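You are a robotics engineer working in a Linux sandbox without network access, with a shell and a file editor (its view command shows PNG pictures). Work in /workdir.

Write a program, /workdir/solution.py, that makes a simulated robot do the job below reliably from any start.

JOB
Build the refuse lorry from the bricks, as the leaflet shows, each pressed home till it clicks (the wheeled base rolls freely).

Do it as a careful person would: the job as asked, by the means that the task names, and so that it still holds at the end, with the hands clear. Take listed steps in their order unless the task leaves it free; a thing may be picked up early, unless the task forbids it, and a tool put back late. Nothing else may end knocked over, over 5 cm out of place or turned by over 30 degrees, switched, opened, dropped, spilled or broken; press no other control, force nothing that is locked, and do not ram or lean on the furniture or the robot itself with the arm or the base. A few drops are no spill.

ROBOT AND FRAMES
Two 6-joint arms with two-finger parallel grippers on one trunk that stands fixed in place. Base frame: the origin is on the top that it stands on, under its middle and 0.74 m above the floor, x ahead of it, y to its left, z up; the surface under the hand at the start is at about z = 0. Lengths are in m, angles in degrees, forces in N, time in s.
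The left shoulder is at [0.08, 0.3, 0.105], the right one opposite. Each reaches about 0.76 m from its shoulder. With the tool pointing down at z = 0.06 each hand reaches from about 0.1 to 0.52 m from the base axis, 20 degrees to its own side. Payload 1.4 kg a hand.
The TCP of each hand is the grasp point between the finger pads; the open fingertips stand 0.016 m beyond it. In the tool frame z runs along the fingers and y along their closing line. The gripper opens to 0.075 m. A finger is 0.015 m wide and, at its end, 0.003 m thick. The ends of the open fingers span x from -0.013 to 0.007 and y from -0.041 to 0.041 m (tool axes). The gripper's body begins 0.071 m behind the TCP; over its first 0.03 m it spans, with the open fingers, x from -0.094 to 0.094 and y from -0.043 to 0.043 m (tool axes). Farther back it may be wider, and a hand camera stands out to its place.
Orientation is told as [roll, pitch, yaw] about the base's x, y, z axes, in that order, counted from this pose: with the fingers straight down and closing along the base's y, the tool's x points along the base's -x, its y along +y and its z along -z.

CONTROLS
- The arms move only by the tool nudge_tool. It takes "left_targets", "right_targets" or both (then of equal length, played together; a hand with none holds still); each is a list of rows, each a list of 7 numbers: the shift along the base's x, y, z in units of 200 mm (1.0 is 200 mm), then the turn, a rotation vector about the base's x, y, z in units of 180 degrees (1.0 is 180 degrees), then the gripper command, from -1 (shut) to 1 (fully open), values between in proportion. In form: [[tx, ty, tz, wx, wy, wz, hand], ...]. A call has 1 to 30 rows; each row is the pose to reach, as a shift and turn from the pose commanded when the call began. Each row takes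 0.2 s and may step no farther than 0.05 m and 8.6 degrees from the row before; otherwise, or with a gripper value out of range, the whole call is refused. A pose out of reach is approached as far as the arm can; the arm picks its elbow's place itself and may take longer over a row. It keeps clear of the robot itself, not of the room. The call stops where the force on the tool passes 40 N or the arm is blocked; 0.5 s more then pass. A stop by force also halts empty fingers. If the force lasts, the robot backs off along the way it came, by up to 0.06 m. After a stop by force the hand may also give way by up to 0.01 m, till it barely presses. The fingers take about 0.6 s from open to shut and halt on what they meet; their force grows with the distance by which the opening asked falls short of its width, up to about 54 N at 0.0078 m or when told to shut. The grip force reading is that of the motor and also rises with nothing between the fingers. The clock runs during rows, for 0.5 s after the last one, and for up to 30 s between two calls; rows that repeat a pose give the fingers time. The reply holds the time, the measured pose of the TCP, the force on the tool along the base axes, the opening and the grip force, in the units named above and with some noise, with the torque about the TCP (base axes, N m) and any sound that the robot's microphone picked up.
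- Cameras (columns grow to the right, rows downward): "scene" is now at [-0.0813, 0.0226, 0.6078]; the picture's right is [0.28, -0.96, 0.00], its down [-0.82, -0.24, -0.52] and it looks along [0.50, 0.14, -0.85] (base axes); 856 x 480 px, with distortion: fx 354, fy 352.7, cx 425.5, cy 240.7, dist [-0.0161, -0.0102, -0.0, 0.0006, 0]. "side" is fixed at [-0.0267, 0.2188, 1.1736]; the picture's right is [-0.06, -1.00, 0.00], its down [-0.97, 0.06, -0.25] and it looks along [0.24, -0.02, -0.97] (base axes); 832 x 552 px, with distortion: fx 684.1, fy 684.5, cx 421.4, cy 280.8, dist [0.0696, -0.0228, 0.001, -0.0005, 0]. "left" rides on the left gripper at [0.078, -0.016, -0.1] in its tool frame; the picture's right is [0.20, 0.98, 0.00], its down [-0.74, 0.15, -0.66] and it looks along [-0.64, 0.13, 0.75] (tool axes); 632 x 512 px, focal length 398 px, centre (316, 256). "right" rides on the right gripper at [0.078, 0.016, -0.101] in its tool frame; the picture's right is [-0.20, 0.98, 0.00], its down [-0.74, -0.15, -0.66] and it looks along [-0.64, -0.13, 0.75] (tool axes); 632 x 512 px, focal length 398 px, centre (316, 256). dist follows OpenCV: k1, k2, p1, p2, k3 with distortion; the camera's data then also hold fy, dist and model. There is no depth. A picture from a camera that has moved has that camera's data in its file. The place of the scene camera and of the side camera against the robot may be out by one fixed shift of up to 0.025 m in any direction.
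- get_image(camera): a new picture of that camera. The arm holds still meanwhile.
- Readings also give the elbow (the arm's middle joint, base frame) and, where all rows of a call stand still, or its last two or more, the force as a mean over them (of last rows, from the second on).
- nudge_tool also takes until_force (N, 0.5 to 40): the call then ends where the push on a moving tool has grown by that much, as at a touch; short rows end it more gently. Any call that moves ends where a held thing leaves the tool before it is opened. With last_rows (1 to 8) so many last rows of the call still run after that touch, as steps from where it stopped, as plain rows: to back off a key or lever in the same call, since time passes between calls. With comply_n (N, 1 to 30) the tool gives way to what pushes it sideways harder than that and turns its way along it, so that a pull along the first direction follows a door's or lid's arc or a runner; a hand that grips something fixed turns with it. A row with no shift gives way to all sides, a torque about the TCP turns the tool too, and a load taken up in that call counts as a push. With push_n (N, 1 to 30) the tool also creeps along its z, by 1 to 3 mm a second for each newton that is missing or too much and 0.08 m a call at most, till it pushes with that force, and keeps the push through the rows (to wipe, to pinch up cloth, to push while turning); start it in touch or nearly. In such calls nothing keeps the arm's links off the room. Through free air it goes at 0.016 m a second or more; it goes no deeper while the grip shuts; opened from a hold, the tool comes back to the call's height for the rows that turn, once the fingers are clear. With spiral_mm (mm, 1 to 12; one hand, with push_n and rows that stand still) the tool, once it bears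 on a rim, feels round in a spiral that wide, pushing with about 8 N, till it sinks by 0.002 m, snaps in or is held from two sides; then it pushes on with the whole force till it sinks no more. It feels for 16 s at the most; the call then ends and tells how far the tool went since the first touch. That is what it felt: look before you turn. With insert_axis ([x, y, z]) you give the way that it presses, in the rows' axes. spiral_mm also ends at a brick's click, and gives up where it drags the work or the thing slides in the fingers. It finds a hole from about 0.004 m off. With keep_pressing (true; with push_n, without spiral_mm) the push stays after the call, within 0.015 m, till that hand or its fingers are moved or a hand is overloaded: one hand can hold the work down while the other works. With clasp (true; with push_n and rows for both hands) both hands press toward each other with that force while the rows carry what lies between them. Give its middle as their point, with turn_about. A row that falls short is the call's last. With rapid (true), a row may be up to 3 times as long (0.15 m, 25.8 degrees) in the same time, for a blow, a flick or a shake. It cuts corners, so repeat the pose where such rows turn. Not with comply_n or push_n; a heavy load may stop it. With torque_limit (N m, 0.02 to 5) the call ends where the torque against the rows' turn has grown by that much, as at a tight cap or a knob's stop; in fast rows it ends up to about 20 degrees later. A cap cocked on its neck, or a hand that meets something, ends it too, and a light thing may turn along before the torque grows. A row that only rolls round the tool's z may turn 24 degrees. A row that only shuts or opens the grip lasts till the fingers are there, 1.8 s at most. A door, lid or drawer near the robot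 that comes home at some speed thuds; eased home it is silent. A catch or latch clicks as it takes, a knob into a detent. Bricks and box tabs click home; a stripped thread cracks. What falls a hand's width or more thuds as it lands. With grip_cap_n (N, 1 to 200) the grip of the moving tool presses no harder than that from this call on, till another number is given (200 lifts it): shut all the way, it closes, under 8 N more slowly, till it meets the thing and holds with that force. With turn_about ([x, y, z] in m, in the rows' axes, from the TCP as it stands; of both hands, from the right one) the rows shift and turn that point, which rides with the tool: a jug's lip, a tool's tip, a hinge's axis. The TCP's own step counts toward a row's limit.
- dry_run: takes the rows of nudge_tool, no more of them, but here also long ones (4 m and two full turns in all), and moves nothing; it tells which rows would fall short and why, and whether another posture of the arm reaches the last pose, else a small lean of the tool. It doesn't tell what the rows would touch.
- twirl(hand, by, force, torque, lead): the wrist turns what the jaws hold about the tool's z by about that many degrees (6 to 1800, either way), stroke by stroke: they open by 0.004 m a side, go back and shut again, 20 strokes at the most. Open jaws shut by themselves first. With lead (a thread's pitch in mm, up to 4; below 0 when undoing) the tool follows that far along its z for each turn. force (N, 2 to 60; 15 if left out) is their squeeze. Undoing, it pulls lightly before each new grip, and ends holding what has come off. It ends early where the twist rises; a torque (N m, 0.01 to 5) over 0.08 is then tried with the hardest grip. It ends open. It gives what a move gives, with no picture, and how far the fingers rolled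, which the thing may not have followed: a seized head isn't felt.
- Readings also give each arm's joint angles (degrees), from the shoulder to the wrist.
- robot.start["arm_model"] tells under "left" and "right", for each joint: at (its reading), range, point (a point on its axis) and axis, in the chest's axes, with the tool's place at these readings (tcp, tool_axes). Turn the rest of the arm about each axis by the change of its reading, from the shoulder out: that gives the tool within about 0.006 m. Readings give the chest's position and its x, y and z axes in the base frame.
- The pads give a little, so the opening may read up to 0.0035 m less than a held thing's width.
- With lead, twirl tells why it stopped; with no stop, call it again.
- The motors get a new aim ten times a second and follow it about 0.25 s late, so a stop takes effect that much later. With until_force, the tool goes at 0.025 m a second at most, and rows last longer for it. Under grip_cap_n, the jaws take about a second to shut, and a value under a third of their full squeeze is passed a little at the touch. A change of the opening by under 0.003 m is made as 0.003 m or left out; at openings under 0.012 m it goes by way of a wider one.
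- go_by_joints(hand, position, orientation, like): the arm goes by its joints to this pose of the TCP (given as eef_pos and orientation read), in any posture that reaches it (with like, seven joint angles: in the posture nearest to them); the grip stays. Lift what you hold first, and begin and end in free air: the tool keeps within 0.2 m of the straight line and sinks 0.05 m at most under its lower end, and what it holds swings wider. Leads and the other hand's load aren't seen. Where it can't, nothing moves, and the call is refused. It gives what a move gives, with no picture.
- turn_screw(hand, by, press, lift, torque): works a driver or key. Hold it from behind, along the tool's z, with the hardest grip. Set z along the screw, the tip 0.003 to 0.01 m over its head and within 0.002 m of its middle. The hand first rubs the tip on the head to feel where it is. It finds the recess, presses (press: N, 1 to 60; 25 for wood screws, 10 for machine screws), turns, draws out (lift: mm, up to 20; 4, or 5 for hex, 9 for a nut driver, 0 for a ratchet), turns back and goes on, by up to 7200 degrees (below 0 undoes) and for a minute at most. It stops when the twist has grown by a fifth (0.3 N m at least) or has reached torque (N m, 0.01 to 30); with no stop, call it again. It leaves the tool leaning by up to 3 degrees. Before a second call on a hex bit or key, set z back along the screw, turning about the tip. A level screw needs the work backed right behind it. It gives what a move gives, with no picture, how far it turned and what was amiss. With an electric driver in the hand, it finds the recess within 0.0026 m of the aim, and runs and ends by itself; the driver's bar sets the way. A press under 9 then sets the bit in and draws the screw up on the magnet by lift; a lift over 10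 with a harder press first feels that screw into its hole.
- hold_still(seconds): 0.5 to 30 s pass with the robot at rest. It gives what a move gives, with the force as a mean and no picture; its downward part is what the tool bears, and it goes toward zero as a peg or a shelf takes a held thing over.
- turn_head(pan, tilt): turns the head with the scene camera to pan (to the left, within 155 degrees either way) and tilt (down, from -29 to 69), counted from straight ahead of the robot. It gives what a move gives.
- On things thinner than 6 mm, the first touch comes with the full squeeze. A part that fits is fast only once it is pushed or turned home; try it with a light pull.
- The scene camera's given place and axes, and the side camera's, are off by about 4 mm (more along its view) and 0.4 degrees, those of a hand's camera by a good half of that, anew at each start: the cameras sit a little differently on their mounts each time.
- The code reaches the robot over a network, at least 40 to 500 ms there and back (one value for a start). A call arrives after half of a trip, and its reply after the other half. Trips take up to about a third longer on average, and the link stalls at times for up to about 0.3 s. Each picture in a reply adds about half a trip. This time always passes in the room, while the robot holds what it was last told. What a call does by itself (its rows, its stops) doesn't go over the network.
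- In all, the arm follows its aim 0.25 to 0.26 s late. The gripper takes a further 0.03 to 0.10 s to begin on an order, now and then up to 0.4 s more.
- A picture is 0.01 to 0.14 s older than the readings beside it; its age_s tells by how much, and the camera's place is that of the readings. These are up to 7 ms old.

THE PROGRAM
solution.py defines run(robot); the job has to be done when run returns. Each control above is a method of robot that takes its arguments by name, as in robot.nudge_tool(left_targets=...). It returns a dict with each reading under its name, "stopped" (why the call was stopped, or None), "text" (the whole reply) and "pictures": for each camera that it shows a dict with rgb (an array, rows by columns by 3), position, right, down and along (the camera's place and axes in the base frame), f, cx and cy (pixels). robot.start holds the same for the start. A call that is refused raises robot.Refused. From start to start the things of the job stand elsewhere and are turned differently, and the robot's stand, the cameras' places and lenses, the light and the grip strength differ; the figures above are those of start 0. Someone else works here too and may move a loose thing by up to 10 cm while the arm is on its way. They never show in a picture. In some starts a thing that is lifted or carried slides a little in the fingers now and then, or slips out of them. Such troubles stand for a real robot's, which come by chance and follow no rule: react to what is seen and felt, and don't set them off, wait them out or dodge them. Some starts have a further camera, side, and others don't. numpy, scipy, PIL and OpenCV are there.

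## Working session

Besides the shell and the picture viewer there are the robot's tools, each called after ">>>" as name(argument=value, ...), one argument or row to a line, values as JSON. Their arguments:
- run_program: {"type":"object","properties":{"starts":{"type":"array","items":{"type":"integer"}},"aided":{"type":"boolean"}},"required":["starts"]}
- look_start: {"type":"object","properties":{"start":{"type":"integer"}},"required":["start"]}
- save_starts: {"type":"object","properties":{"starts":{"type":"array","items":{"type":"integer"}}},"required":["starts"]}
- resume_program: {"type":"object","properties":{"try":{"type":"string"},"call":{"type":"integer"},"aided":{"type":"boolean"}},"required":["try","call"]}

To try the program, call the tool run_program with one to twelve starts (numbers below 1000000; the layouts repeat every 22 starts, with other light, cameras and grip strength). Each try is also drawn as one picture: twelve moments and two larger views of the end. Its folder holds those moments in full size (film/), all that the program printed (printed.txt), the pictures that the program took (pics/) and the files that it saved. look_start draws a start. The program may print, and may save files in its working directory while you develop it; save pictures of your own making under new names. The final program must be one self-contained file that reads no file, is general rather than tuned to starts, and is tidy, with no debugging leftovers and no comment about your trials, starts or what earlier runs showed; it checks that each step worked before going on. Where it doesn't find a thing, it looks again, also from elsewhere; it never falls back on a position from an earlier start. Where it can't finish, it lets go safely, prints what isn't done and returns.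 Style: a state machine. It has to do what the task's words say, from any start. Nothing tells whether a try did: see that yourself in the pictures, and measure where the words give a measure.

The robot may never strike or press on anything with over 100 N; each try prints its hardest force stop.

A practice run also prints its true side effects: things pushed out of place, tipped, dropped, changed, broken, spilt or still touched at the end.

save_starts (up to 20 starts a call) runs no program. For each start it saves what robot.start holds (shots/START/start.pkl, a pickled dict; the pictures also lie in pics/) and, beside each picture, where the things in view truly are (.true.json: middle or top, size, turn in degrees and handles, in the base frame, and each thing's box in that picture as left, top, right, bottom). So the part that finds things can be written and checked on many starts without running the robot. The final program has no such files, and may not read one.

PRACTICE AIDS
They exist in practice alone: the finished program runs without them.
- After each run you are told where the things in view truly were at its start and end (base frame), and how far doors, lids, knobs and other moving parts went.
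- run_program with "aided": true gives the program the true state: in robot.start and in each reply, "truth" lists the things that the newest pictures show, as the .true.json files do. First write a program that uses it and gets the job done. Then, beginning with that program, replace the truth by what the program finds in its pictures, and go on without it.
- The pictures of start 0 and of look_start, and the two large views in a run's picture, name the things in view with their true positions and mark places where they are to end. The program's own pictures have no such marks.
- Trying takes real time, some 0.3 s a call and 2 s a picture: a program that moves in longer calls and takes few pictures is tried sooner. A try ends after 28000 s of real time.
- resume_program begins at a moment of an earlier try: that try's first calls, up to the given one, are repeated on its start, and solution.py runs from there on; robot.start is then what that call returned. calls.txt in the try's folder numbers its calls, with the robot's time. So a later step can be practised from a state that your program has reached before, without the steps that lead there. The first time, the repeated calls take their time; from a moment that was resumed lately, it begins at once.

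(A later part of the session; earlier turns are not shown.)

View /workdir/dev/t.png

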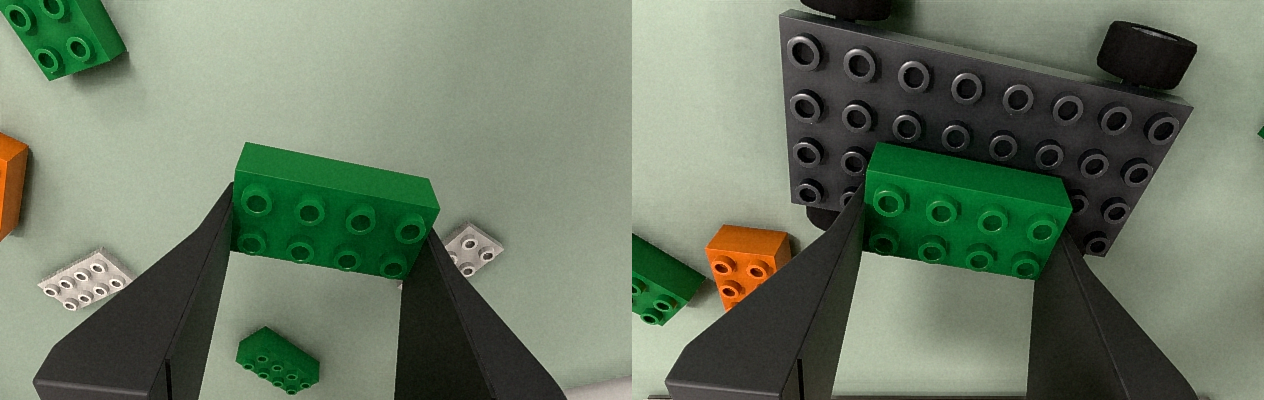

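```bash
cd /workdir && ls -R dev | head -50 && wc -l dev/src/*.py dev/exp1.py && cat dev/src/10_geometry.py dev/src/20_parts.py
```

```text
dev:
build.py
exp1.py
lib.py
m0.png
m1.png
m2.png
m3.png
src
sweep.pkl
t.png
t2.png
util.py
views.pkl

dev/src:
10_geometry.py
20_parts.py
30_vision.py
40_kinematics.py
50_arm.py
kin0.py
vis0.py
  120 dev/src/10_geometry.py
  134 dev/src/20_parts.py
  149 dev/src/30_vision.py
  156 dev/src/40_kinematics.py
  110 dev/src/50_arm.py
   52 dev/src/kin0.py
  107 dev/src/vis0.py
   58 dev/exp1.py
  886 total
"""Builds the refuse lorry of the leaflet from the loose bricks on the table."""
import itertools

import cv2
import numpy as np
from scipy.spatial import ConvexHull
from scipy.spatial.transform import Rotation

MM = 0.001
DEG = np.pi / 180
UP = np.array([0.0, 0.0, 1.0])
DOWN = np.diag([-1.0, 1.0, -1.0])


# ---------------------------------------------------------------- geometry

def rx(a):
    c, s = np.cos(a), np.sin(a)
    return np.array([[1, 0, 0], [0, c, -s], [0, s, c]])


def ry(a):
    c, s = np.cos(a), np.sin(a)
    return np.array([[c, 0, s], [0, 1, 0], [-s, 0, c]])


def rz(a):
    c, s = np.cos(a), np.sin(a)
    return np.array([[c, -s, 0], [s, c, 0], [0, 0, 1]])


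def pose(rotation=None, place=(0, 0, 0)):
    T = np.eye(4)
    if rotation is not None:
        T[:3, :3] = rotation
    T[:3, 3] = place
    return T


def shift(x=0.0, y=0.0, z=0.0):
    return pose(None, (x, y, z))


def flat(x, y, yaw):
    return pose(rz(yaw), (x, y, 0))


def inv(T):
    return pose(T[:3, :3].T, -T[:3, :3].T @ T[:3, 3])


def apply(T, points):
    return np.asarray(points) @ T[:3, :3].T + T[:3, 3]


def rotvec(R):
    return Rotation.from_matrix(R).as_rotvec()


def exp6(x):
    return pose(cv2.Rodrigues(np.array(x[3:], float))[0], x[:3])


def log6(T):
    return np.r_[T[:3, 3], rotvec(T[:3, :3])]


def adjoint(T):
    """Carries a small motion (shift, turn) from the frame T into T's parent."""
    R, p = T[:3, :3], T[:3, 3]
    A = np.zeros((6, 6))
    A[:3, :3] = A[3:, 3:] = R
    A[:3, 3:] = np.array([[0, -p[2], p[1]], [p[2], 0, -p[0]], [-p[1], p[0], 0]]) @ R
    return A


def yaw_of(T):
    return np.arctan2(T[1, 0], T[0, 0])


def wrap(a, period=2 * np.pi):
    return (a + period / 2) % period - period / 2


def unit(v):
    return v / (np.linalg.norm(v, axis=-1, keepdims=True) + 1e-12)


def between(A, B, t):
    """The pose a share t of the way from A to B."""
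    return A @ exp6(log6(inv(A) @ B) * t)


def box(x0, x1, y0, y1, z0, z1):
    return np.array(list(itertools.product((x0, x1), (y0, y1), (z0, z1))), float)


class Solid:
    """A convex body, kept as its corners and its bounding planes."""

    def __init__(self, corners, planes=None):
        self.corners = np.asarray(corners, float)
        if planes is None:
            planes = np.unique(ConvexHull(self.corners).equations.round(6), axis=0)
        self.planes = planes

    def moved(self, T):
        normals = self.planes[:, :3] @ T[:3, :3].T
        return Solid(apply(T, self.corners), np.c_[normals, self.planes[:, 3] - normals @ T[:3, 3]])

    def distance(self, points):
        """How far the points lie outside (a lower bound); negative inside."""
        return (points @ self.planes[:, :3].T + self.planes[:, 3]).max(-1)

    def hides(self, points, eye, grow):
        room = grow - (points @ self.planes[:, :3].T + self.planes[:, 3])
        rate = (eye - points) @ self.planes[:, :3].T
        t = room / np.where(np.abs(rate) < 1e-12, 1e-12, rate)
        return np.where(rate < 0, t, 0).max(1) < np.where(rate >= 0, t, 1).min(1)


# ---------------------------------------------------------------- the parts and the leaflet's steps

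PITCH, BRICK, PLATE, DECK = 16 * MM, 19.2 * MM, 6.4 * MM, 31.6 * MM
STUD, STUD_OUTER, STUD_INNER, SEAM = 4.2 * MM, 4.7 * MM, 2.8 * MM, 0.1 * MM


class Shape:
    """Sample points on a thing's edges, and the convex bodies it is made of.

    Its origin is the middle of its underside, and x runs along its length.
    """

    def __init__(self):
        self.points, self.tangents, self.brighter = np.zeros((3, 0, 3))
        self.solids, self.studs = [], []

    def add(self, points, tangents, brighter=0.0):
        self.points = np.r_[self.points, points]
        self.tangents = np.r_[self.tangents, np.broadcast_to(tangents, points.shape)]
        self.brighter = np.r_[self.brighter, np.broadcast_to(brighter, points.shape)]

    def line(self, a, b):
        count = max(1, int(np.linalg.norm(b - a) / (1.5 * MM)))
        self.add(a + np.outer((np.arange(count) + 0.5) / count, b - a), unit(b - a))

    def loop(self, corners):
        for a, b in zip(corners, np.roll(corners, 1, axis=0)):
            self.line(a, b)

    def ring(self, T, radius, count, outside=0):
        """A circle round the z axis of T; outside is +1 or -1 where that side is brighter or darker."""
        a = (np.arange(count) + 0.5) * 2 * np.pi / count
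        out = np.c_[np.cos(a), np.sin(a), 0 * a] @ T[:3, :3].T
        self.add(T[:3, 3] + radius * out, np.cross(T[:3, 2], out), outside * out)
        return T[:3, 3] + radius * out

    def prism(self, half_length, profile):
        ends = [np.array([[s * half_length, y, z] for y, z in profile]) for s in (-1, 1)]
        for end in ends:
            self.loop(end)
        for a, b in zip(*ends):
            self.line(a, b)
        self.solids.append(Solid(np.vstack(ends)))

    def block(self, half_length, half_width, low, high):
        self.prism(half_length, [(-half_width, low), (half_width, low), (half_width, high), (-half_width, high)])

    def cylinder(self, T, radius, height, count):
        rims = [self.ring(T @ shift(z=z), radius, count)[::count // 16] for z in (0, height)]
        self.solids.append(Solid(np.vstack(rims)))

    def stud_grid(self, columns, rows, z, y=0.0):
        for i, j in itertools.product(range(columns), range(rows)):
            top = shift((i - (columns - 1) / 2) * PITCH, y + (j - (rows - 1) / 2) * PITCH, z + STUD)
            self.ring(top, STUD_INNER, 12, 1)
            self.ring(top, STUD_OUTER, 12, -1)
            self.studs.append(top[:3, 3])

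    def joined(self, other, T):
        """This shape with another one set on it at T; edges that end up buried are left out."""
        whole = Shape()
        solids = [s.moved(T) for s in other.solids]
        keep = np.min([s.distance(self.points) for s in solids], axis=0) > -1 * MM
        whole.add(self.points[keep], self.tangents[keep], self.brighter[keep])
        points = apply(T, other.points)
        fresh = np.min([s.distance(points) for s in self.solids], axis=0) > 0.5 * MM
        whole.add(points[fresh], other.tangents[fresh] @ T[:3, :3].T, other.brighter[fresh] @ T[:3, :3].T)
        whole.solids = self.solids + solids
        whole.studs = [p for p in self.studs if min(s.distance(p) for s in solids) > 0]
        whole.studs += [apply(T, p) for p in other.studs]
        return whole


class Kind:
    """A sort of part: its colour, size, shape and the turn after which it looks the same."""

    def __init__(self, name, colour, columns, rows, height, form="brick"):
        self.name, self.colour, self.height, self.form = name, colour, height, form
        self.length, self.width = columns * PITCH, rows * PITCH
        self.period = 2 * np.pi if form == "slope" else np.pi / 2 if columns == rows else np.pi
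        self.shape = shape = Shape()
        x, y = self.length / 2 - SEAM, self.width / 2 - SEAM
        if form == "slope":
            shape.prism(x, [(-y, 0), (y, 0), (y, height), (0, height), (-y, 3.4 * MM)])
            shape.stud_grid(columns, 1, height, PITCH / 2)
            return
        if form == "round":
            shape.cylinder(pose(), x, height, 64)
        elif form == "base":
            shape.block(x, y, height - 9.6 * MM, height)
            for along, side in itertools.product((-1, 1), (-1, 1)):
                hub = pose(rx(-side * np.pi / 2), (along * 48 * MM, side * 33 * MM, 14 * MM))
                shape.cylinder(hub, 14 * MM, 12 * MM, 16)
        else:
            shape.block(x, y, 0, height)
        if form != "tile":
            shape.stud_grid(columns, rows, height)


BASE = Kind("wheeled base", "dark", 8, 4, DECK, "base")
GREEN = Kind("green 2x4 brick", "green", 4, 2, BRICK)
SLOPE = Kind("green sloped brick", "green", 4, 2, BRICK, "slope")
BLACK_PLATE = Kind("black plate", "dark", 4, 2, PLATE)
WHITE_PLATE = Kind("white plate", "white", 4, 2, PLATE)
WINDOW = Kind("window frame", "white", 4, 1, 2 * BRICK, "window")
ORANGE = Kind("orange 2x4 brick", "orange", 4, 2, BRICK)
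ORANGE_SLIM = Kind("orange 1x4 brick", "orange", 4, 1, BRICK)
ORANGE_PLATE = Kind("orange plate", "orange", 4, 2, PLATE)
GREY_TILE = Kind("grey tile", "grey", 4, 2, PLATE, "tile")
BLUE = Kind("blue 2x2 brick", "blue", 2, 2, BRICK)
BEACON = Kind("yellow round brick", "yellow", 2, 2, BRICK, "round")
YELLOW_TILE = Kind("yellow tile", "yellow", 2, 2, PLATE, "tile")
KINDS = [BASE, GREEN, SLOPE, BLACK_PLATE, WHITE_PLATE, WINDOW, ORANGE, ORANGE_SLIM, ORANGE_PLATE,
         GREY_TILE, BLUE, BEACON, YELLOW_TILE]

# The leaflet: step, part, place in studs from the middle of the base, height in plates, turn.
LEAFLET = [
    (2, GREEN, 0, -1, 0, 0), (2, GREEN, 0, 1, 0, 0),
    (3, BLACK_PLATE, -3, 0, 0, 90), (3, BLACK_PLATE, 3, 0, 0, 90),
    (4, ORANGE, 3, 0, 1, 90), (4, WHITE_PLATE, 1, 0, 3, 90), (4, WHITE_PLATE, -1, 0, 3, 90),
    (5, GREEN, 0, -1, 4, 0), (5, GREEN, 0, 1, 4, 0),
    (6, GREEN, 1, 0, 7, 90), (6, SLOPE, -1, 0, 7, -90),
    (7, ORANGE_SLIM, 2.5, 0, 4, 90), (7, ORANGE_SLIM, 2.5, 0, 7, 90), (7, WINDOW, 3.5, 0, 4, 90),
    (8, GREY_TILE, 1, 0, 10, 90), (8, ORANGE_PLATE, 3, 0, 10, 90),
    (9, BLUE, -3, 0, 1, 90), (9, BLUE, -3, 0, 4, 90),
    (10, YELLOW_TILE, -3, 0, 7, 90), (10, BEACON, 3, 0, 11, 90),
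]


def slot_pose(entry):
    _, _, x, y, level, turn = entry
    return pose(rz(turn * DEG), (x * PITCH, y * PITCH, DECK + level * PLATE))
```

```bash
cd /workdir && cat dev/src/30_vision.py dev/src/40_kinematics.py
```

```text
# ---------------------------------------------------------------- fitting shapes to pictures

class Fit:
    """A shape's pose in a camera's frame, how sure it is, and how well the edges agree."""

    def __init__(self, seen, information, score, share):
        self.seen, self.information, self.score, self.share = seen, information, score, share


class View:
    """One picture, free of distortion, with the means to fit shapes to its edges."""

    MARGIN = 100

    def __init__(self, picture):
        self.focal = picture["f"]
        self.centre = np.array([picture["cx"], picture["cy"]]) - 0.5
        self.rgb = np.ascontiguousarray(picture["rgb"])
        self.height, self.width = self.rgb.shape[:2]
        if picture.get("dist") is not None:
            ideal = np.array([[self.focal, 0, self.centre[0]], [0, self.focal, self.centre[1]], [0, 0, 1]])
            real = ideal.copy()
            real[1, 1] = picture.get("fy", self.focal)
            self.rgb = cv2.undistort(self.rgb, real, np.array(picture["dist"], float), None, ideal)
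        u, _, v = np.linalg.svd(np.c_[picture["right"], picture["down"], picture["along"]])
        self.stated = self.camera = pose(u @ v, picture["position"])
        self.tone = np.log(cv2.GaussianBlur(self.rgb.astype(np.float32), (0, 0), 0.7) + 25)
        self.last_row = self.height - 4
        self.screens = []
        self._maps = None

    def project(self, points):
        return points[..., :2] / np.maximum(points[..., 2:], 1e-3) * self.focal + self.centre

    def rays(self, pixels):
        pixels = np.asarray(pixels, float)
        return np.concatenate([(pixels - self.centre) / self.focal, np.ones_like(pixels[..., :1])], -1)

    def on_level(self, pixels, z=0.0):
        rays = self.rays(pixels) @ self.camera[:3, :3].T
        return self.camera[:3, 3] + rays * (z - self.camera[2, 3]) / np.minimum(rays[..., 2:], -1e-3)

    def visible(self, shape, seen, screens=()):
        """The samples of a shape that face the camera, and those among them that nothing screens."""
        eye = inv(seen)[:3, 3]
        index = np.arange(len(shape.points))
        for solid in shape.solids:
            index = index[~solid.hides(shape.points[index], eye, -0.15 * MM)]
        if shape.studs:
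            index = index[~behind_studs(shape.points[index], np.array(shape.studs), eye)]
        facing = len(index)
        pixels = self.project(apply(seen, shape.points[index]))
        index = index[(pixels > 3).all(1) & (pixels < [self.width - 4, self.last_row]).all(1)]
        for solid in list(self.screens) + list(screens):
            index = index[~solid.hides(apply(seen, shape.points[index]), np.zeros(3), 1 * MM)]
        return index, facing

    def edges_near(self, shape, index, seen, reach):
        """For each sample: its point, the edge's normal, the way to the nearest edge, and its strength."""
        points = apply(seen, shape.points[index])
        pixels = self.project(points)
        along = unit(self.project(points + shape.tangents[index] @ seen[:3, :3].T * 1e-4) - pixels)
        normals = np.c_[-along[:, 1], along[:, 0]]
        brighter = self.project(points + shape.brighter[index] @ seen[:3, :3].T * 1e-4) - pixels
        sign = np.sign((brighter * normals).sum(1))[:, None]
        steps = np.arange(-reach - 1, reach + 1.01, 0.5)
        grid = (pixels[:, None] + steps[None, :, None] * normals[:, None]).astype(np.float32)
        profile = cv2.remap(self.tone, grid[..., 0], grid[..., 1], cv2.INTER_LINEAR,
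                            borderMode=cv2.BORDER_REPLICATE)
        change, steps = profile[:, 2:] - profile[:, :-2], steps[1:-1]
        slope = np.where(sign != 0, np.maximum(change.sum(2) * sign / 3 ** 0.5, 0), np.linalg.norm(change, axis=2))
        peaks = (slope[:, 1:-1] >= slope[:, :-2]) & (slope[:, 1:-1] > slope[:, 2:])
        merit = peaks * np.sqrt(slope[:, 1:-1]) * np.exp(-(steps[1:-1] / reach) ** 2)
        best, row = merit.argmax(1) + 1, np.arange(len(index))
        before, top, after = slope[row, best - 1], slope[row, best], slope[row, best + 1]
        strength = (merit.max(1) > 0) * top ** 2 / (top ** 2 + 0.05 ** 2)
        offset = steps[best] + 0.25 * (before - after) / np.minimum(before - 2 * top + after, -1e-6)
        return points, normals, np.where(strength > 0, offset, 0), strength

    def fit(self, shape, seen, reaches=(5, 4, 3, 2, 2), prior=None, screens=()):
        """Pulls a shape on to the picture's edges; prior is a pose and the information that it carries."""
        centre, weight = prior or (seen, np.diag([1e3] * 3 + [1.0] * 3))
        for turn, reach in enumerate(reaches):
            if turn in (0, len(reaches) - 2):
                index, facing = self.visible(shape, seen, screens)
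                if len(index) < 30:
                    return Fit(seen, np.zeros((6, 6)), 0.0, 0.0)
            points, normals, offset, strength = self.edges_near(shape, index, seen, reach)
            pull = np.c_[normals, -(normals * points[:, :2]).sum(1) / points[:, 2]] * self.focal / points[:, 2:]
            pull = pull @ seen[:3, :3]
            J = np.c_[pull, np.cross(shape.points[index], pull)]
            step, home = np.zeros(6), log6(inv(seen) @ centre)
            for _ in range(3):
                trust = 0.25 * strength / (1 + ((offset - J @ step) / (0.25 * reach)) ** 2)
                information = J.T @ (J * trust[:, None])
                step = np.linalg.solve(information + weight, J.T @ (trust * offset) + weight @ home)
            seen = seen @ exp6(step)
        score = np.mean(strength * np.exp(-((offset - J @ step) / 1.2) ** 2))
        return Fit(seen, information, score, len(index) / facing)

    def edge_maps(self):
        """Edge strength in eight directions, at half size and with a blank margin."""
        if self._maps is None:
            gx, gy = cv2.Sobel(self.tone, -1, 1, 0) / 8, cv2.Sobel(self.tone, -1, 0, 1) / 8
            xx, xy, yy = (np.einsum("ijk,ijk->ij", a, b) for a, b in ((gx, gx), (gx, gy), (gy, gy)))
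            scale = 1 / (xx + yy + 0.04 ** 2)
            cos, sin, total = (xx - yy) * scale, 2 * xy * scale, (xx + yy) * scale
            maps = []
            for a in np.arange(8, dtype=np.float32) * np.float32(np.pi / 4):
                strength = np.maximum(cos * np.cos(a) + sin * np.sin(a) - 0.3 * total, 0) / 0.7
                strength = cv2.dilate(strength, np.ones((3, 3)))
                maps.append(np.pad(cv2.resize(strength, None, fx=0.5, fy=0.5, interpolation=cv2.INTER_AREA),
                                   self.MARGIN))
            self._maps = np.array(maps, np.float32)
        return self._maps

    def slide(self, shape, seen, reach, screens=()):
        """Slides a shape across the picture, up to reach pixels, to where it covers most edges."""
        maps, radius = self.edge_maps(), int(min(reach, 90) / 2)
        index, _ = self.visible(shape, seen, screens)
        if len(index) < 30:
            return 0.0, seen
        index = index[np.linspace(0, len(index) - 1, min(300, len(index))).astype(int)]
        points = apply(seen, shape.points[index])
        pixels = self.project(points)
        along = self.project(points + shape.tangents[index] @ seen[:3, :3].T * 1e-4) - pixels
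        bins = np.round(np.arctan2(along[:, 0], -along[:, 1]) / (np.pi / 8)).astype(int) % 8
        size = 2 * radius + 1
        votes = np.zeros((size, size), np.float32)
        for b, (u, v) in zip(bins, np.round((pixels - 0.5) / 2).astype(int) + self.MARGIN - radius):
            votes += maps[b, v:v + size, u:u + size]
        v, u = np.unravel_index(votes.argmax(), votes.shape)
        middle = pixels.mean(0)
        old, new = unit(self.rays(middle)), unit(self.rays(middle + 2 * np.array([u - radius, v - radius])))
        return votes.max() / len(index), exp6(np.r_[0, 0, 0, np.cross(old, new)]) @ seen


def behind_studs(points, tops, eye):
    """Which points the studs with these tops hide from the eye."""
    rays = eye - points
    rise = np.maximum(rays[:, 2:], 1e-6)
    low = np.maximum((tops[:, 2] - STUD - points[:, 2:]) / rise, 0)
    high = (tops[:, 2] - points[:, 2:]) / rise
    gap = tops[None, :, :2] - points[:, None, :2]
    nearest = (gap * rays[:, None, :2]).sum(2) / ((rays[:, :2] ** 2).sum(1, keepdims=True) + 1e-12)
    miss = gap - np.clip(nearest, low, np.maximum(high, low))[..., None] * rays[:, None, :2]
    return (((miss ** 2).sum(2) < STUD_OUTER ** 2) & (high * rise > 0.3 * MM)).any(1)


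# ---------------------------------------------------------------- the arm's kinematics and its calibration

# Joints: swing, shoulder, elbow, wrist pitch, wrist roll, twist.
# At zero the upper arm is upright, the forearm level and the tool points down.
LOWEST = np.array([-140, -86, -86, -176, -86, -116]) * DEG
HIGHEST = np.array([140, 116, 76, -3, 86, 116]) * DEG
STIFFNESS = np.array([80.0, 80.0, 80.0, 10.0, 10.0, 10.0])
FRICTION_LAG = np.array([0.4, 0.95, 0.75, 0.62, 0.66, 0.6]) * DEG
UPPER_ARM, FOREARM = np.array([0, 0, 0.264]), np.array([0.245, 0, 0.06])
WRIST, HAND = np.array([0, 0, -0.074]), np.array([-0.044, 0, -0.1663])
SHOULDER_OUT = 0.02
TIP, OPENING = 16 * MM, 75 * MM


def chain(q, foot):
    """Points on the six joint axes, the axes, and the pose of the TCP."""
    swung = rz(q[0])
    shoulder = foot + swung[:, 0] * SHOULDER_OUT
    elbow = shoulder + swung @ ry(q[1]) @ UPPER_ARM
    wrist = elbow + swung @ ry(q[1] + q[2]) @ FOREARM
    pitched = swung @ ry(q[1] + q[2] + q[3])
    knuckle = wrist + pitched @ WRIST
    R = pitched @ rx(q[4]) @ rz(q[5])
    points = np.array([foot, shoulder, elbow, wrist, knuckle, knuckle])
    axes = np.array([UP, swung[:, 1], swung[:, 1], swung[:, 1], pitched[:, 0], R[:, 2]])
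    return points, axes, pose(R @ DOWN, knuckle + R @ HAND)


def forward(q, foot):
    return chain(q, foot)[2]


def jacobian(q, foot, point):
    points, axes, _ = chain(q, foot)
    return np.vstack([np.cross(axes, point - points).T, axes.T])


def inverse(T, foot):
    """The joint angles for a pose of the TCP, or None where it is beyond the arm's length."""
    R = T[:3, :3] @ DOWN
    knuckle = T[:3, 3] - R @ HAND - foot
    swing = np.arctan2(knuckle[1], knuckle[0])
    R = rz(-swing) @ R
    pitch = np.arctan2(R[0, 2], R[2, 2])
    out = np.hypot(knuckle[0], knuckle[1]) - SHOULDER_OUT - WRIST[2] * np.sin(pitch)
    high = knuckle[2] - WRIST[2] * np.cos(pitch)
    upper, fore, span = UPPER_ARM[2], np.hypot(FOREARM[0], FOREARM[2]), np.hypot(out, high)
    if not upper - fore < span < upper + fore:
        return None
    shoulder = np.arctan2(out, high) - np.arccos((upper ** 2 + span ** 2 - fore ** 2) / (2 * upper * span))
    elbow = np.arccos((span ** 2 - upper ** 2 - fore ** 2) / (2 * upper * fore)) - np.arctan2(FOREARM[0], FOREARM[2])
    return np.array([swing, shoulder, elbow, pitch - shoulder - elbow,
                     -np.arcsin(np.clip(R[1, 2], -1, 1)), np.arctan2(R[1, 0], R[1, 1])])


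def finger_solids(gap):
    """The two fingers in the tool frame, each as a slim end and a thick root."""
    end = [(7, 0, 16), (7, 3, 16), (-7.5, 0, 16), (-7.5, 3, 16), (7, 0.5, -15), (7, 7, -15), (-31, 1, -15), (-31, 4, -15)]
    root = end[4:] + [(7, 3, -65), (7, 24, -65), (7, 24, -50), (-60, 3, -52), (-60, 12, -52), (-60, 3, -71), (-60, 20, -71)]
    return [Solid(np.array(part) * [MM, side * MM, MM] + [0, side * gap / 2, 0])
            for side in (-1, 1) for part in (end, root)]


class Calibration:
    """How the hand and its camera truly lie for given joint readings.

    The unknowns are the joints' offsets, their sag under the arm's weight, the play of the
    swing joint and the camera's seat. They follow from sights of things that rest on the table.
    """

    SPREAD = np.r_[np.array([1.5, 1.5, 1.5, 3, 3, 3, 1.0, 1.0, 0.7, 0.1]) * DEG, [2.5 * MM] * 3, [0.3 * DEG] * 3]
    EXPECTED = np.r_[np.zeros(9), -0.18 * DEG, np.zeros(6)]
    JITTER = np.array([0.1, 0.1, 0.12, 0.15, 0.12, 0.1]) * DEG
    FLOOR = np.array([0.3 * MM] * 3 + [0.15 * DEG] * 3)

    def __init__(self, foot, mount):
        self.foot, self.stated_mount = foot, mount
        self.values = self.EXPECTED.copy()
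        self.covariance = np.diag(self.SPREAD ** 2)
        self.tracks = []

    @staticmethod
    def terms(q, slack):
        """The joint errors that each of the first ten unknowns brings about."""
        A = np.zeros((6, 10))
        A[:, :6] = np.eye(6)
        A[1, 6] = np.sin(q[1]) - 0.4
        A[2, 7] = np.cos(q[1] + q[2]) - 0.9
        A[3, 8] = np.sin(q[1] + q[2] + q[3])
        A[0, 9] = slack
        return A

    def error(self, q, slack=0.0):
        return self.terms(q, slack) @ self.values[:10]

    def mount(self):
        return self.stated_mount @ exp6(self.values[10:])

    def tool(self, q, slack=0.0):
        return forward(q + self.error(q, slack), self.foot)

    def readings_for(self, T):
        q = inverse(T, self.foot)
        return None if q is None else q - self.error(q - self.error(q))

    def sight(self, q, slack, seen):
        """A sighted thing's pose, and how the joints and the unknowns move it in its own frame."""
        place = self.tool(q, slack) @ self.mount() @ seen
        turn = np.kron(np.eye(2), place[:3, :3].T)
        by_joints = turn @ jacobian(q + self.error(q, slack), self.foot, place[:3, 3])
        return place, by_joints, np.c_[by_joints @ self.terms(q, slack), adjoint(inv(seen))]

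    def spread(self, q, slack, seen, learned=True):
        """The covariance of a pose in the camera's frame that is foretold from the readings."""
        _, by_joints, by_values = self.sight(q, slack, seen)
        covariance = by_joints @ np.diag(self.JITTER ** 2) @ by_joints.T + np.diag(self.FLOOR ** 2)
        return covariance + learned * by_values @ self.covariance @ by_values.T

    def learn(self, track):
        """Takes in a track: the sights (q, slack, fit) of one upright thing that has not moved."""
        if not any(track is known for known in self.tracks):
            self.tracks.append(track)
        for _ in range(3):
            normal = np.diag(self.SPREAD ** -2.0)
            pull = normal @ (self.EXPECTED - self.values)
            for sights in self.tracks:
                extra_normal, extra_pull = self.evidence(sights)
                normal, pull = normal + extra_normal, pull + extra_pull
            self.covariance = np.linalg.inv(normal)
            step = self.covariance @ pull
            self.values = self.values + step
            if np.abs(step / self.SPREAD).max() < 0.05:
                break

    def evidence(self, sights):
        """The normal equations of one track, with the thing's place on the table eliminated."""
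        rows, rest = [], None
        for q, slack, fit in sights:
            place, _, by_values = self.sight(q, slack, fit.seen)
            rest = flat(place[0, 3], place[1, 3], yaw_of(place)) if rest is None else rest
            noise = np.linalg.inv(fit.information + 1e-3 * np.eye(6)) + self.spread(q, slack, fit.seen, False)
            whiten = np.linalg.inv(np.linalg.cholesky(noise))
            rows.append((whiten @ np.c_[by_values, -np.eye(6)[:, [0, 1, 5]]], -whiten @ log6(inv(rest) @ place)))
        count = len(self.values)
        trust = np.ones(len(rows))
        known = np.zeros((count + 3, count + 3))
        known[:count, :count] = np.linalg.inv(self.covariance)
        for _ in range(3):
            normal = sum(w * A.T @ A for w, (A, _) in zip(trust, rows))
            pull = sum(w * A.T @ b for w, (A, b) in zip(trust, rows))
            step = np.linalg.solve(normal + known, pull)
            trust = np.array([1 / (1 + ((A @ step - b) ** 2).sum() / 30) ** 2 for A, b in rows])
        across = normal[:count, count:] @ np.linalg.inv(normal[count:, count:])
        return normal[:count, :count] - across @ normal[count:, :count], pull[:count] - across @ pull[count:]
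```

```bash
cd /workdir && cat dev/src/50_arm.py dev/exp1.py dev/build.py dev/util.py
```

```text
# ---------------------------------------------------------------- one arm

class Trouble(Exception):
    """A step did not go as planned."""


def camera_pose(picture):
    u, _, v = np.linalg.svd(np.c_[picture["right"], picture["down"], picture["along"]])
    return pose(u @ v, picture["position"])


class Arm:
    """Moves one arm in terms of its joint readings, making up for the joints' friction."""

    def __init__(self, robot, side):
        self.robot, self.side = robot, side
        chest = np.array(robot.start["chest position"])
        self.foot = np.r_[robot.start["arm_model"][side]["point"][0][:2], 0] + [0, 0, chest[2]]
        self.slack, self.grip, self.held = 0.0, 1.0, None
        self.q = None
        self.take(robot.start)
        self.aim = self.q.copy()
        self.calibration = Calibration(self.foot, inv(self.stated) @ camera_pose(robot.start["pictures"][side]))

    def take(self, reply):
        roll, pitch, yaw = np.array(reply[self.side + "_orientation"]) * DEG
        self.stated = pose(rz(yaw) @ ry(pitch) @ rx(roll) @ DOWN, reply[self.side + "_eef_pos"])
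        self.note(inverse(self.stated, self.foot))
        self.gap = reply[self.side + "_finger_gap"]
        self.squeeze = reply[self.side + "_finger_force"]
        self.force = np.array(reply[self.side + "_contact_force"])
        self.reply = reply
        return reply

    def note(self, q):
        if self.q is not None:
            self.slack = float(np.clip(self.slack + (q[0] - self.q[0]) / (0.2 * DEG), -1, 1))
        self.q = q

    def tool(self):
        return self.calibration.tool(self.q, self.slack)

    def solve(self, T, margin=0.0):
        """The readings at which the TCP truly has the pose T, or None where it cannot."""
        q = self.calibration.readings_for(T)
        if q is None or (q < LOWEST + margin).any() or (q > HIGHEST - margin).any():
            return None
        return q

    def look(self):
        view = View(self.robot.get_image(camera=self.side)["pictures"][self.side])
        self.note(inverse(view.stated @ inv(self.calibration.stated_mount), self.foot))
        view.q, view.slack = self.q, self.slack
        mount = self.calibration.mount()
        view.camera = self.tool() @ mount
        view.screens = [solid.moved(inv(mount)) for solid in finger_solids(self.gap)]
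        view.last_row = int(0.8 * view.height)
        return view

    def send(self, aims, **options):
        """Plays joint aims, one a row, splitting rows and calls where they would be too long."""
        poses, last = [], self.aim
        for aim in aims:
            step = log6(inv(forward(last, self.foot)) @ forward(aim, self.foot))
            count = int(max(np.linalg.norm(step[:3]) / 0.042, np.linalg.norm(step[3:]) / (7.5 * DEG))) + 1
            poses += [last + (aim - last) * (i + 1) / count for i in range(count)]
            last = aim
        for first in range(0, len(poses), 30):
            origin, rows = forward(self.aim, self.foot), []
            for aim in poses[first:first + 30]:
                T = forward(aim, self.foot)
                row = np.r_[(T[:3, 3] - origin[:3, 3]) / 0.2, rotvec(T[:3, :3] @ origin[:3, :3].T) / np.pi, self.grip]
                rows.append([float(value) for value in row])
            reply = self.take(self.robot.nudge_tool(**{self.side + "_targets": rows}, **options))
            self.aim = aim
            if reply["stopped"] or "out of reach" in reply["text"]:
                print(reply["text"])
                raise Trouble(f"the {self.side} arm was stopped: {reply['stopped']}")
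        return reply

    def follow(self, path):
        """Runs through joint readings; each aim leads by the lag of the joints that are on the move."""
        aims, last, lead = [], self.q, np.zeros(6)
        for q in path:
            moving = np.abs(q - last) > 0.12 * DEG
            lead = np.where(moving, np.sign(q - last), lead)
            last = np.where(moving, q, last)
            aim = q + lead * FRICTION_LAG
            aim[0] += lead[0] * 0.18 * DEG
            aims.append(aim)
        return self.send(aims)

    def line(self, start, end, pace):
        """Joint readings along the straight way between two true poses."""
        step = log6(inv(start) @ end)
        count = int(max(np.linalg.norm(step[:3]) / pace, np.linalg.norm(step[3:]) / (6 * DEG))) + 1
        path = [self.solve(between(start, end, (i + 1) / count)) for i in range(count)]
        if any(q is None for q in path):
            raise Trouble("a pose is out of reach")
        return path

    def leaning(self, q, force, point):
        """The aim at which the arm, held at the readings q, presses with a force at a point."""
        return q + jacobian(q + self.calibration.error(q), self.foot, point)[:3].T @ force / STIFFNESS

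    def open_to(self, gap, rows=3):
        self.grip = float(np.clip(2 * gap / OPENING - 1, -1, 1))
        return self.send([self.aim] * rows)

import pickle,time
np.set_printoptions(precision=2,suppress=True,linewidth=200)
def show(T): return np.r_[T[:3,3]/MM,rotvec(T[:3,:3])/DEG].round(2)
def locate(arm,view,shape,W,wide,screens=()):
    seen=inv(view.camera)@W
    c=[view.slide(shape,seen@pose(rz(a*DEG),[0,0,z*MM]),70 if wide else 20,screens) for a in ((-4,0,4) if wide else (0,)) for z in ((-10,-5,0,5,10) if wide else (0,))]
    c.sort(key=lambda x:-x[0])
    return max((view.fit(shape,s,screens=screens) for _,s in c[:4]),key=lambda f:f.score)
def gaze(arm,c,twist,pitch=-10,roll=0,d=0.07):
    az=np.arctan2(*(c-arm.foot)[1::-1]);R=rz(az)@ry(pitch*DEG)@rx(roll*DEG)@rz(twist*DEG)@DOWN
    return pose(R,c-R@np.array([0.078-0.5*(0.1+d),0,d]))
def goto(arm,T):
    q=arm.solve(T);q0=arm.q;n=int(np.abs(q-q0).max()/(7*DEG))+2
    arm.follow([q0+(q-q0)*(i+1)/n for i in range(n)])
def calibrate(arm,W):
    track=[]
    for k,(tw,p,r) in enumerate([(0,-10,0),(-50,-25,15),(-95,-8,-15),(-40,-5,-20),(40,-30,-15),(95,-8,15),(40,-5,20)]):
        goto(arm,gaze(arm,W[:3,3]+[0,0,DECK],tw,p,r));v=arm.look();f=locate(arm,v,BASE.shape,W,k<3)
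        track.append((v.q,v.slack,f));arm.calibration.learn(track)
        P=arm.calibration.sight(v.q,v.slack,f.seen)[0];W=flat(P[0,3],P[1,3],yaw_of(P))
    print('cal',arm.calibration.values[:10]/DEG,arm.calibration.values[10:13]/MM,[round(t[2].score,2) for t in track])
    return W
def sounds(r): return [l for l in r['text'].split('\n') if 'sound' in l or 'click' in l or 'heard' in l]
def pick(arm,kind,t,h):
    W=flat(*t['centre'][:2],t['yaw']*DEG)
    G=pose(rz(np.pi/2)@DOWN,[0,0,h+TIP]);W=min([W,W@flat(0,0,np.pi)],key=lambda w:abs(inverse(w@G,arm.foot)[5]))
    goto(arm,W@shift(z=0.09)@G);arm.follow(arm.line(arm.tool(),W@shift(z=0.04)@G,0.02));v=arm.look();f=locate(arm,v,kind.shape,W,True);P=v.camera@f.seen;print('brick',show(inv(W)@P),round(f.score,2))
    W=flat(P[0,3],P[1,3],yaw_of(P))
    arm.follow(arm.line(arm.tool(),W@shift(z=0.025)@G,0.02)+arm.line(W@shift(z=0.025)@G,W@G,0.008));print('at',show(inv(W@G)@arm.tool()))
    arm.open_to(0,5);print('gap',arm.gap,arm.squeeze)
    T=arm.tool();arm.follow(arm.line(T,shift(z=0.08)@T,0.02))
    v=arm.look();M=arm.calibration.mount();c=v.slide(kind.shape,inv(M)@inv(T)@W,20)[1];f=v.fit(kind.shape,c);H=M@f.seen;print('in hand',show(G@H),round(f.score,2))
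    return H
def measure(arm,kind,lorry,W,H):
    v=arm.look();M=arm.calibration.mount();fh=v.fit(kind.shape,inv(M)@H,(3,3,2,2,2))
    fl=locate(arm,v,lorry,W,False,[s.moved(fh.seen) for s in kind.shape.solids])
    return v.camera@fl.seen,M@fh.seen,inv(fl.seen)@fh.seen,(round(fl.score,2),round(fh.score,2))
def run(robot):
    arm=Arm(robot,'left');tr=robot.start['truth']
    W=flat(*tr[0]['centre'][:2],tr[0]['yaw']*DEG);W=calibrate(arm,W)
    gs=sorted([t for t in tr if t['name']=='green two-by-four brick'],key=lambda t:abs(np.linalg.norm((t['centre']-arm.foot)[:2])-0.3))
    H=pick(arm,GREEN,gs[0],8*MM)
    if (inv(W)@np.r_[arm.foot,1])[1]>0: W=W@flat(0,0,np.pi)
    S=slot_pose(LEAFLET[1]);S=min([S,S@flat(0,0,np.pi)],key=lambda s:abs(inverse(W@s@inv(H),arm.foot)[5]))
    goto(arm,W@shift(z=0.05)@S@inv(H))
    for off in [(4,0),(3,0),(2,0),(0,3),(0,2),(0,-2),(1,1),(0,0)]:
        O=shift(off[0]*MM,off[1]*MM)
        arm.follow(arm.line(arm.tool(),W@O@shift(z=0.02)@S@inv(H),0.01));W,H,rel,sc=measure(arm,GREEN,BASE.shape,W,H)
        arm.follow(arm.line(arm.tool(),W@O@shift(z=0.008)@S@inv(H),0.004));W,H,rel,sc=measure(arm,GREEN,BASE.shape,W,H);print(off,'hover',show(rel@inv(S)@shift(*S[:3,3]))-np.r_[S[:3,3]/MM,0,0,0],sc)
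        T=arm.tool();r=arm.follow(arm.line(T,shift(z=-(rel[2,3]-S[2,3])+1*MM)@T,0.002));q=arm.aim.copy();W0=W
        for F in (0,4,12):
            if F: r=arm.send([arm.leaning(q,-UP*F,(W@S)[:3,3])]*3)
            W,H,rel,sc=measure(arm,GREEN,BASE.shape,W,H);print('  F',F,show(rel@inv(S)@shift(*S[:3,3]))-np.r_[S[:3,3]/MM,0,0,0],arm.force,'base',show(inv(W0)@W)[[0,1,5]],sounds(r))
            if rel[2,3]-S[2,3]<3*MM and off!=(0,0): break
        if off==(0,0):
            for F in (18,24,30):
                r=arm.send([arm.leaning(q,-UP*F,(W@S)[:3,3])]*3);W,H,rel,sc=measure(arm,GREEN,BASE.shape,W,H);print('  F',F,show(rel@inv(S)@shift(*S[:3,3]))-np.r_[S[:3,3]/MM,0,0,0],arm.force,sounds(r))
        arm.send([q,arm.q]);arm.follow(arm.line(arm.tool(),shift(z=0.025)@arm.tool(),0.01))
import sys,glob,os
here=os.path.dirname(os.path.abspath(__file__))
upto=int(os.environ.get('UPTO',99))
files=[f for f in sorted(glob.glob(here+'/src/[0-9][0-9]_*.py')) if int(os.path.basename(f)[:2])<=upto]
text=''.join(open(f).read() for f in files)
open(here+'/lib.py','w').write(text)
text=text.rstrip('\n')+'\n'+''.join('\n\n'+open(f).read() for f in sys.argv[1:])
open(os.environ.get('OUT',here+'/../solution.py'),'w').write(text)
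import numpy as np, cv2, json, pickle
def cam(path):
    j=json.load(open(path.replace('.png','.json')))
    for k in ('position','right','down','along'): j[k]=np.array(j[k])
    j['rgb']=cv2.imread(path)[:,:,::-1].copy()
    return j
def ray(c,u,v):
    K=np.array([[c['f'],0,c['cx']],[0,c.get('fy',c['f']),c['cy']],[0,0,1]])
    p=cv2.undistortPoints(np.array([[[u,v]]],float),K,np.array(c.get('dist',[0]*5),float))[0,0]
    d=c['right']*p[0]+c['down']*p[1]+c['along']; return d/np.linalg.norm(d)
def onz(c,u,v,z=0):
    d=ray(c,u,v); return c['position']+d*(z-c['position'][2])/d[2]
def tri(obs):
    A=np.zeros((3,3));b=np.zeros(3)
    for c,u,v in obs:
        d=ray(c,u,v);M=np.eye(3)-np.outer(d,d);A+=M;b+=M@c['position']
    return np.linalg.solve(A,b)
```

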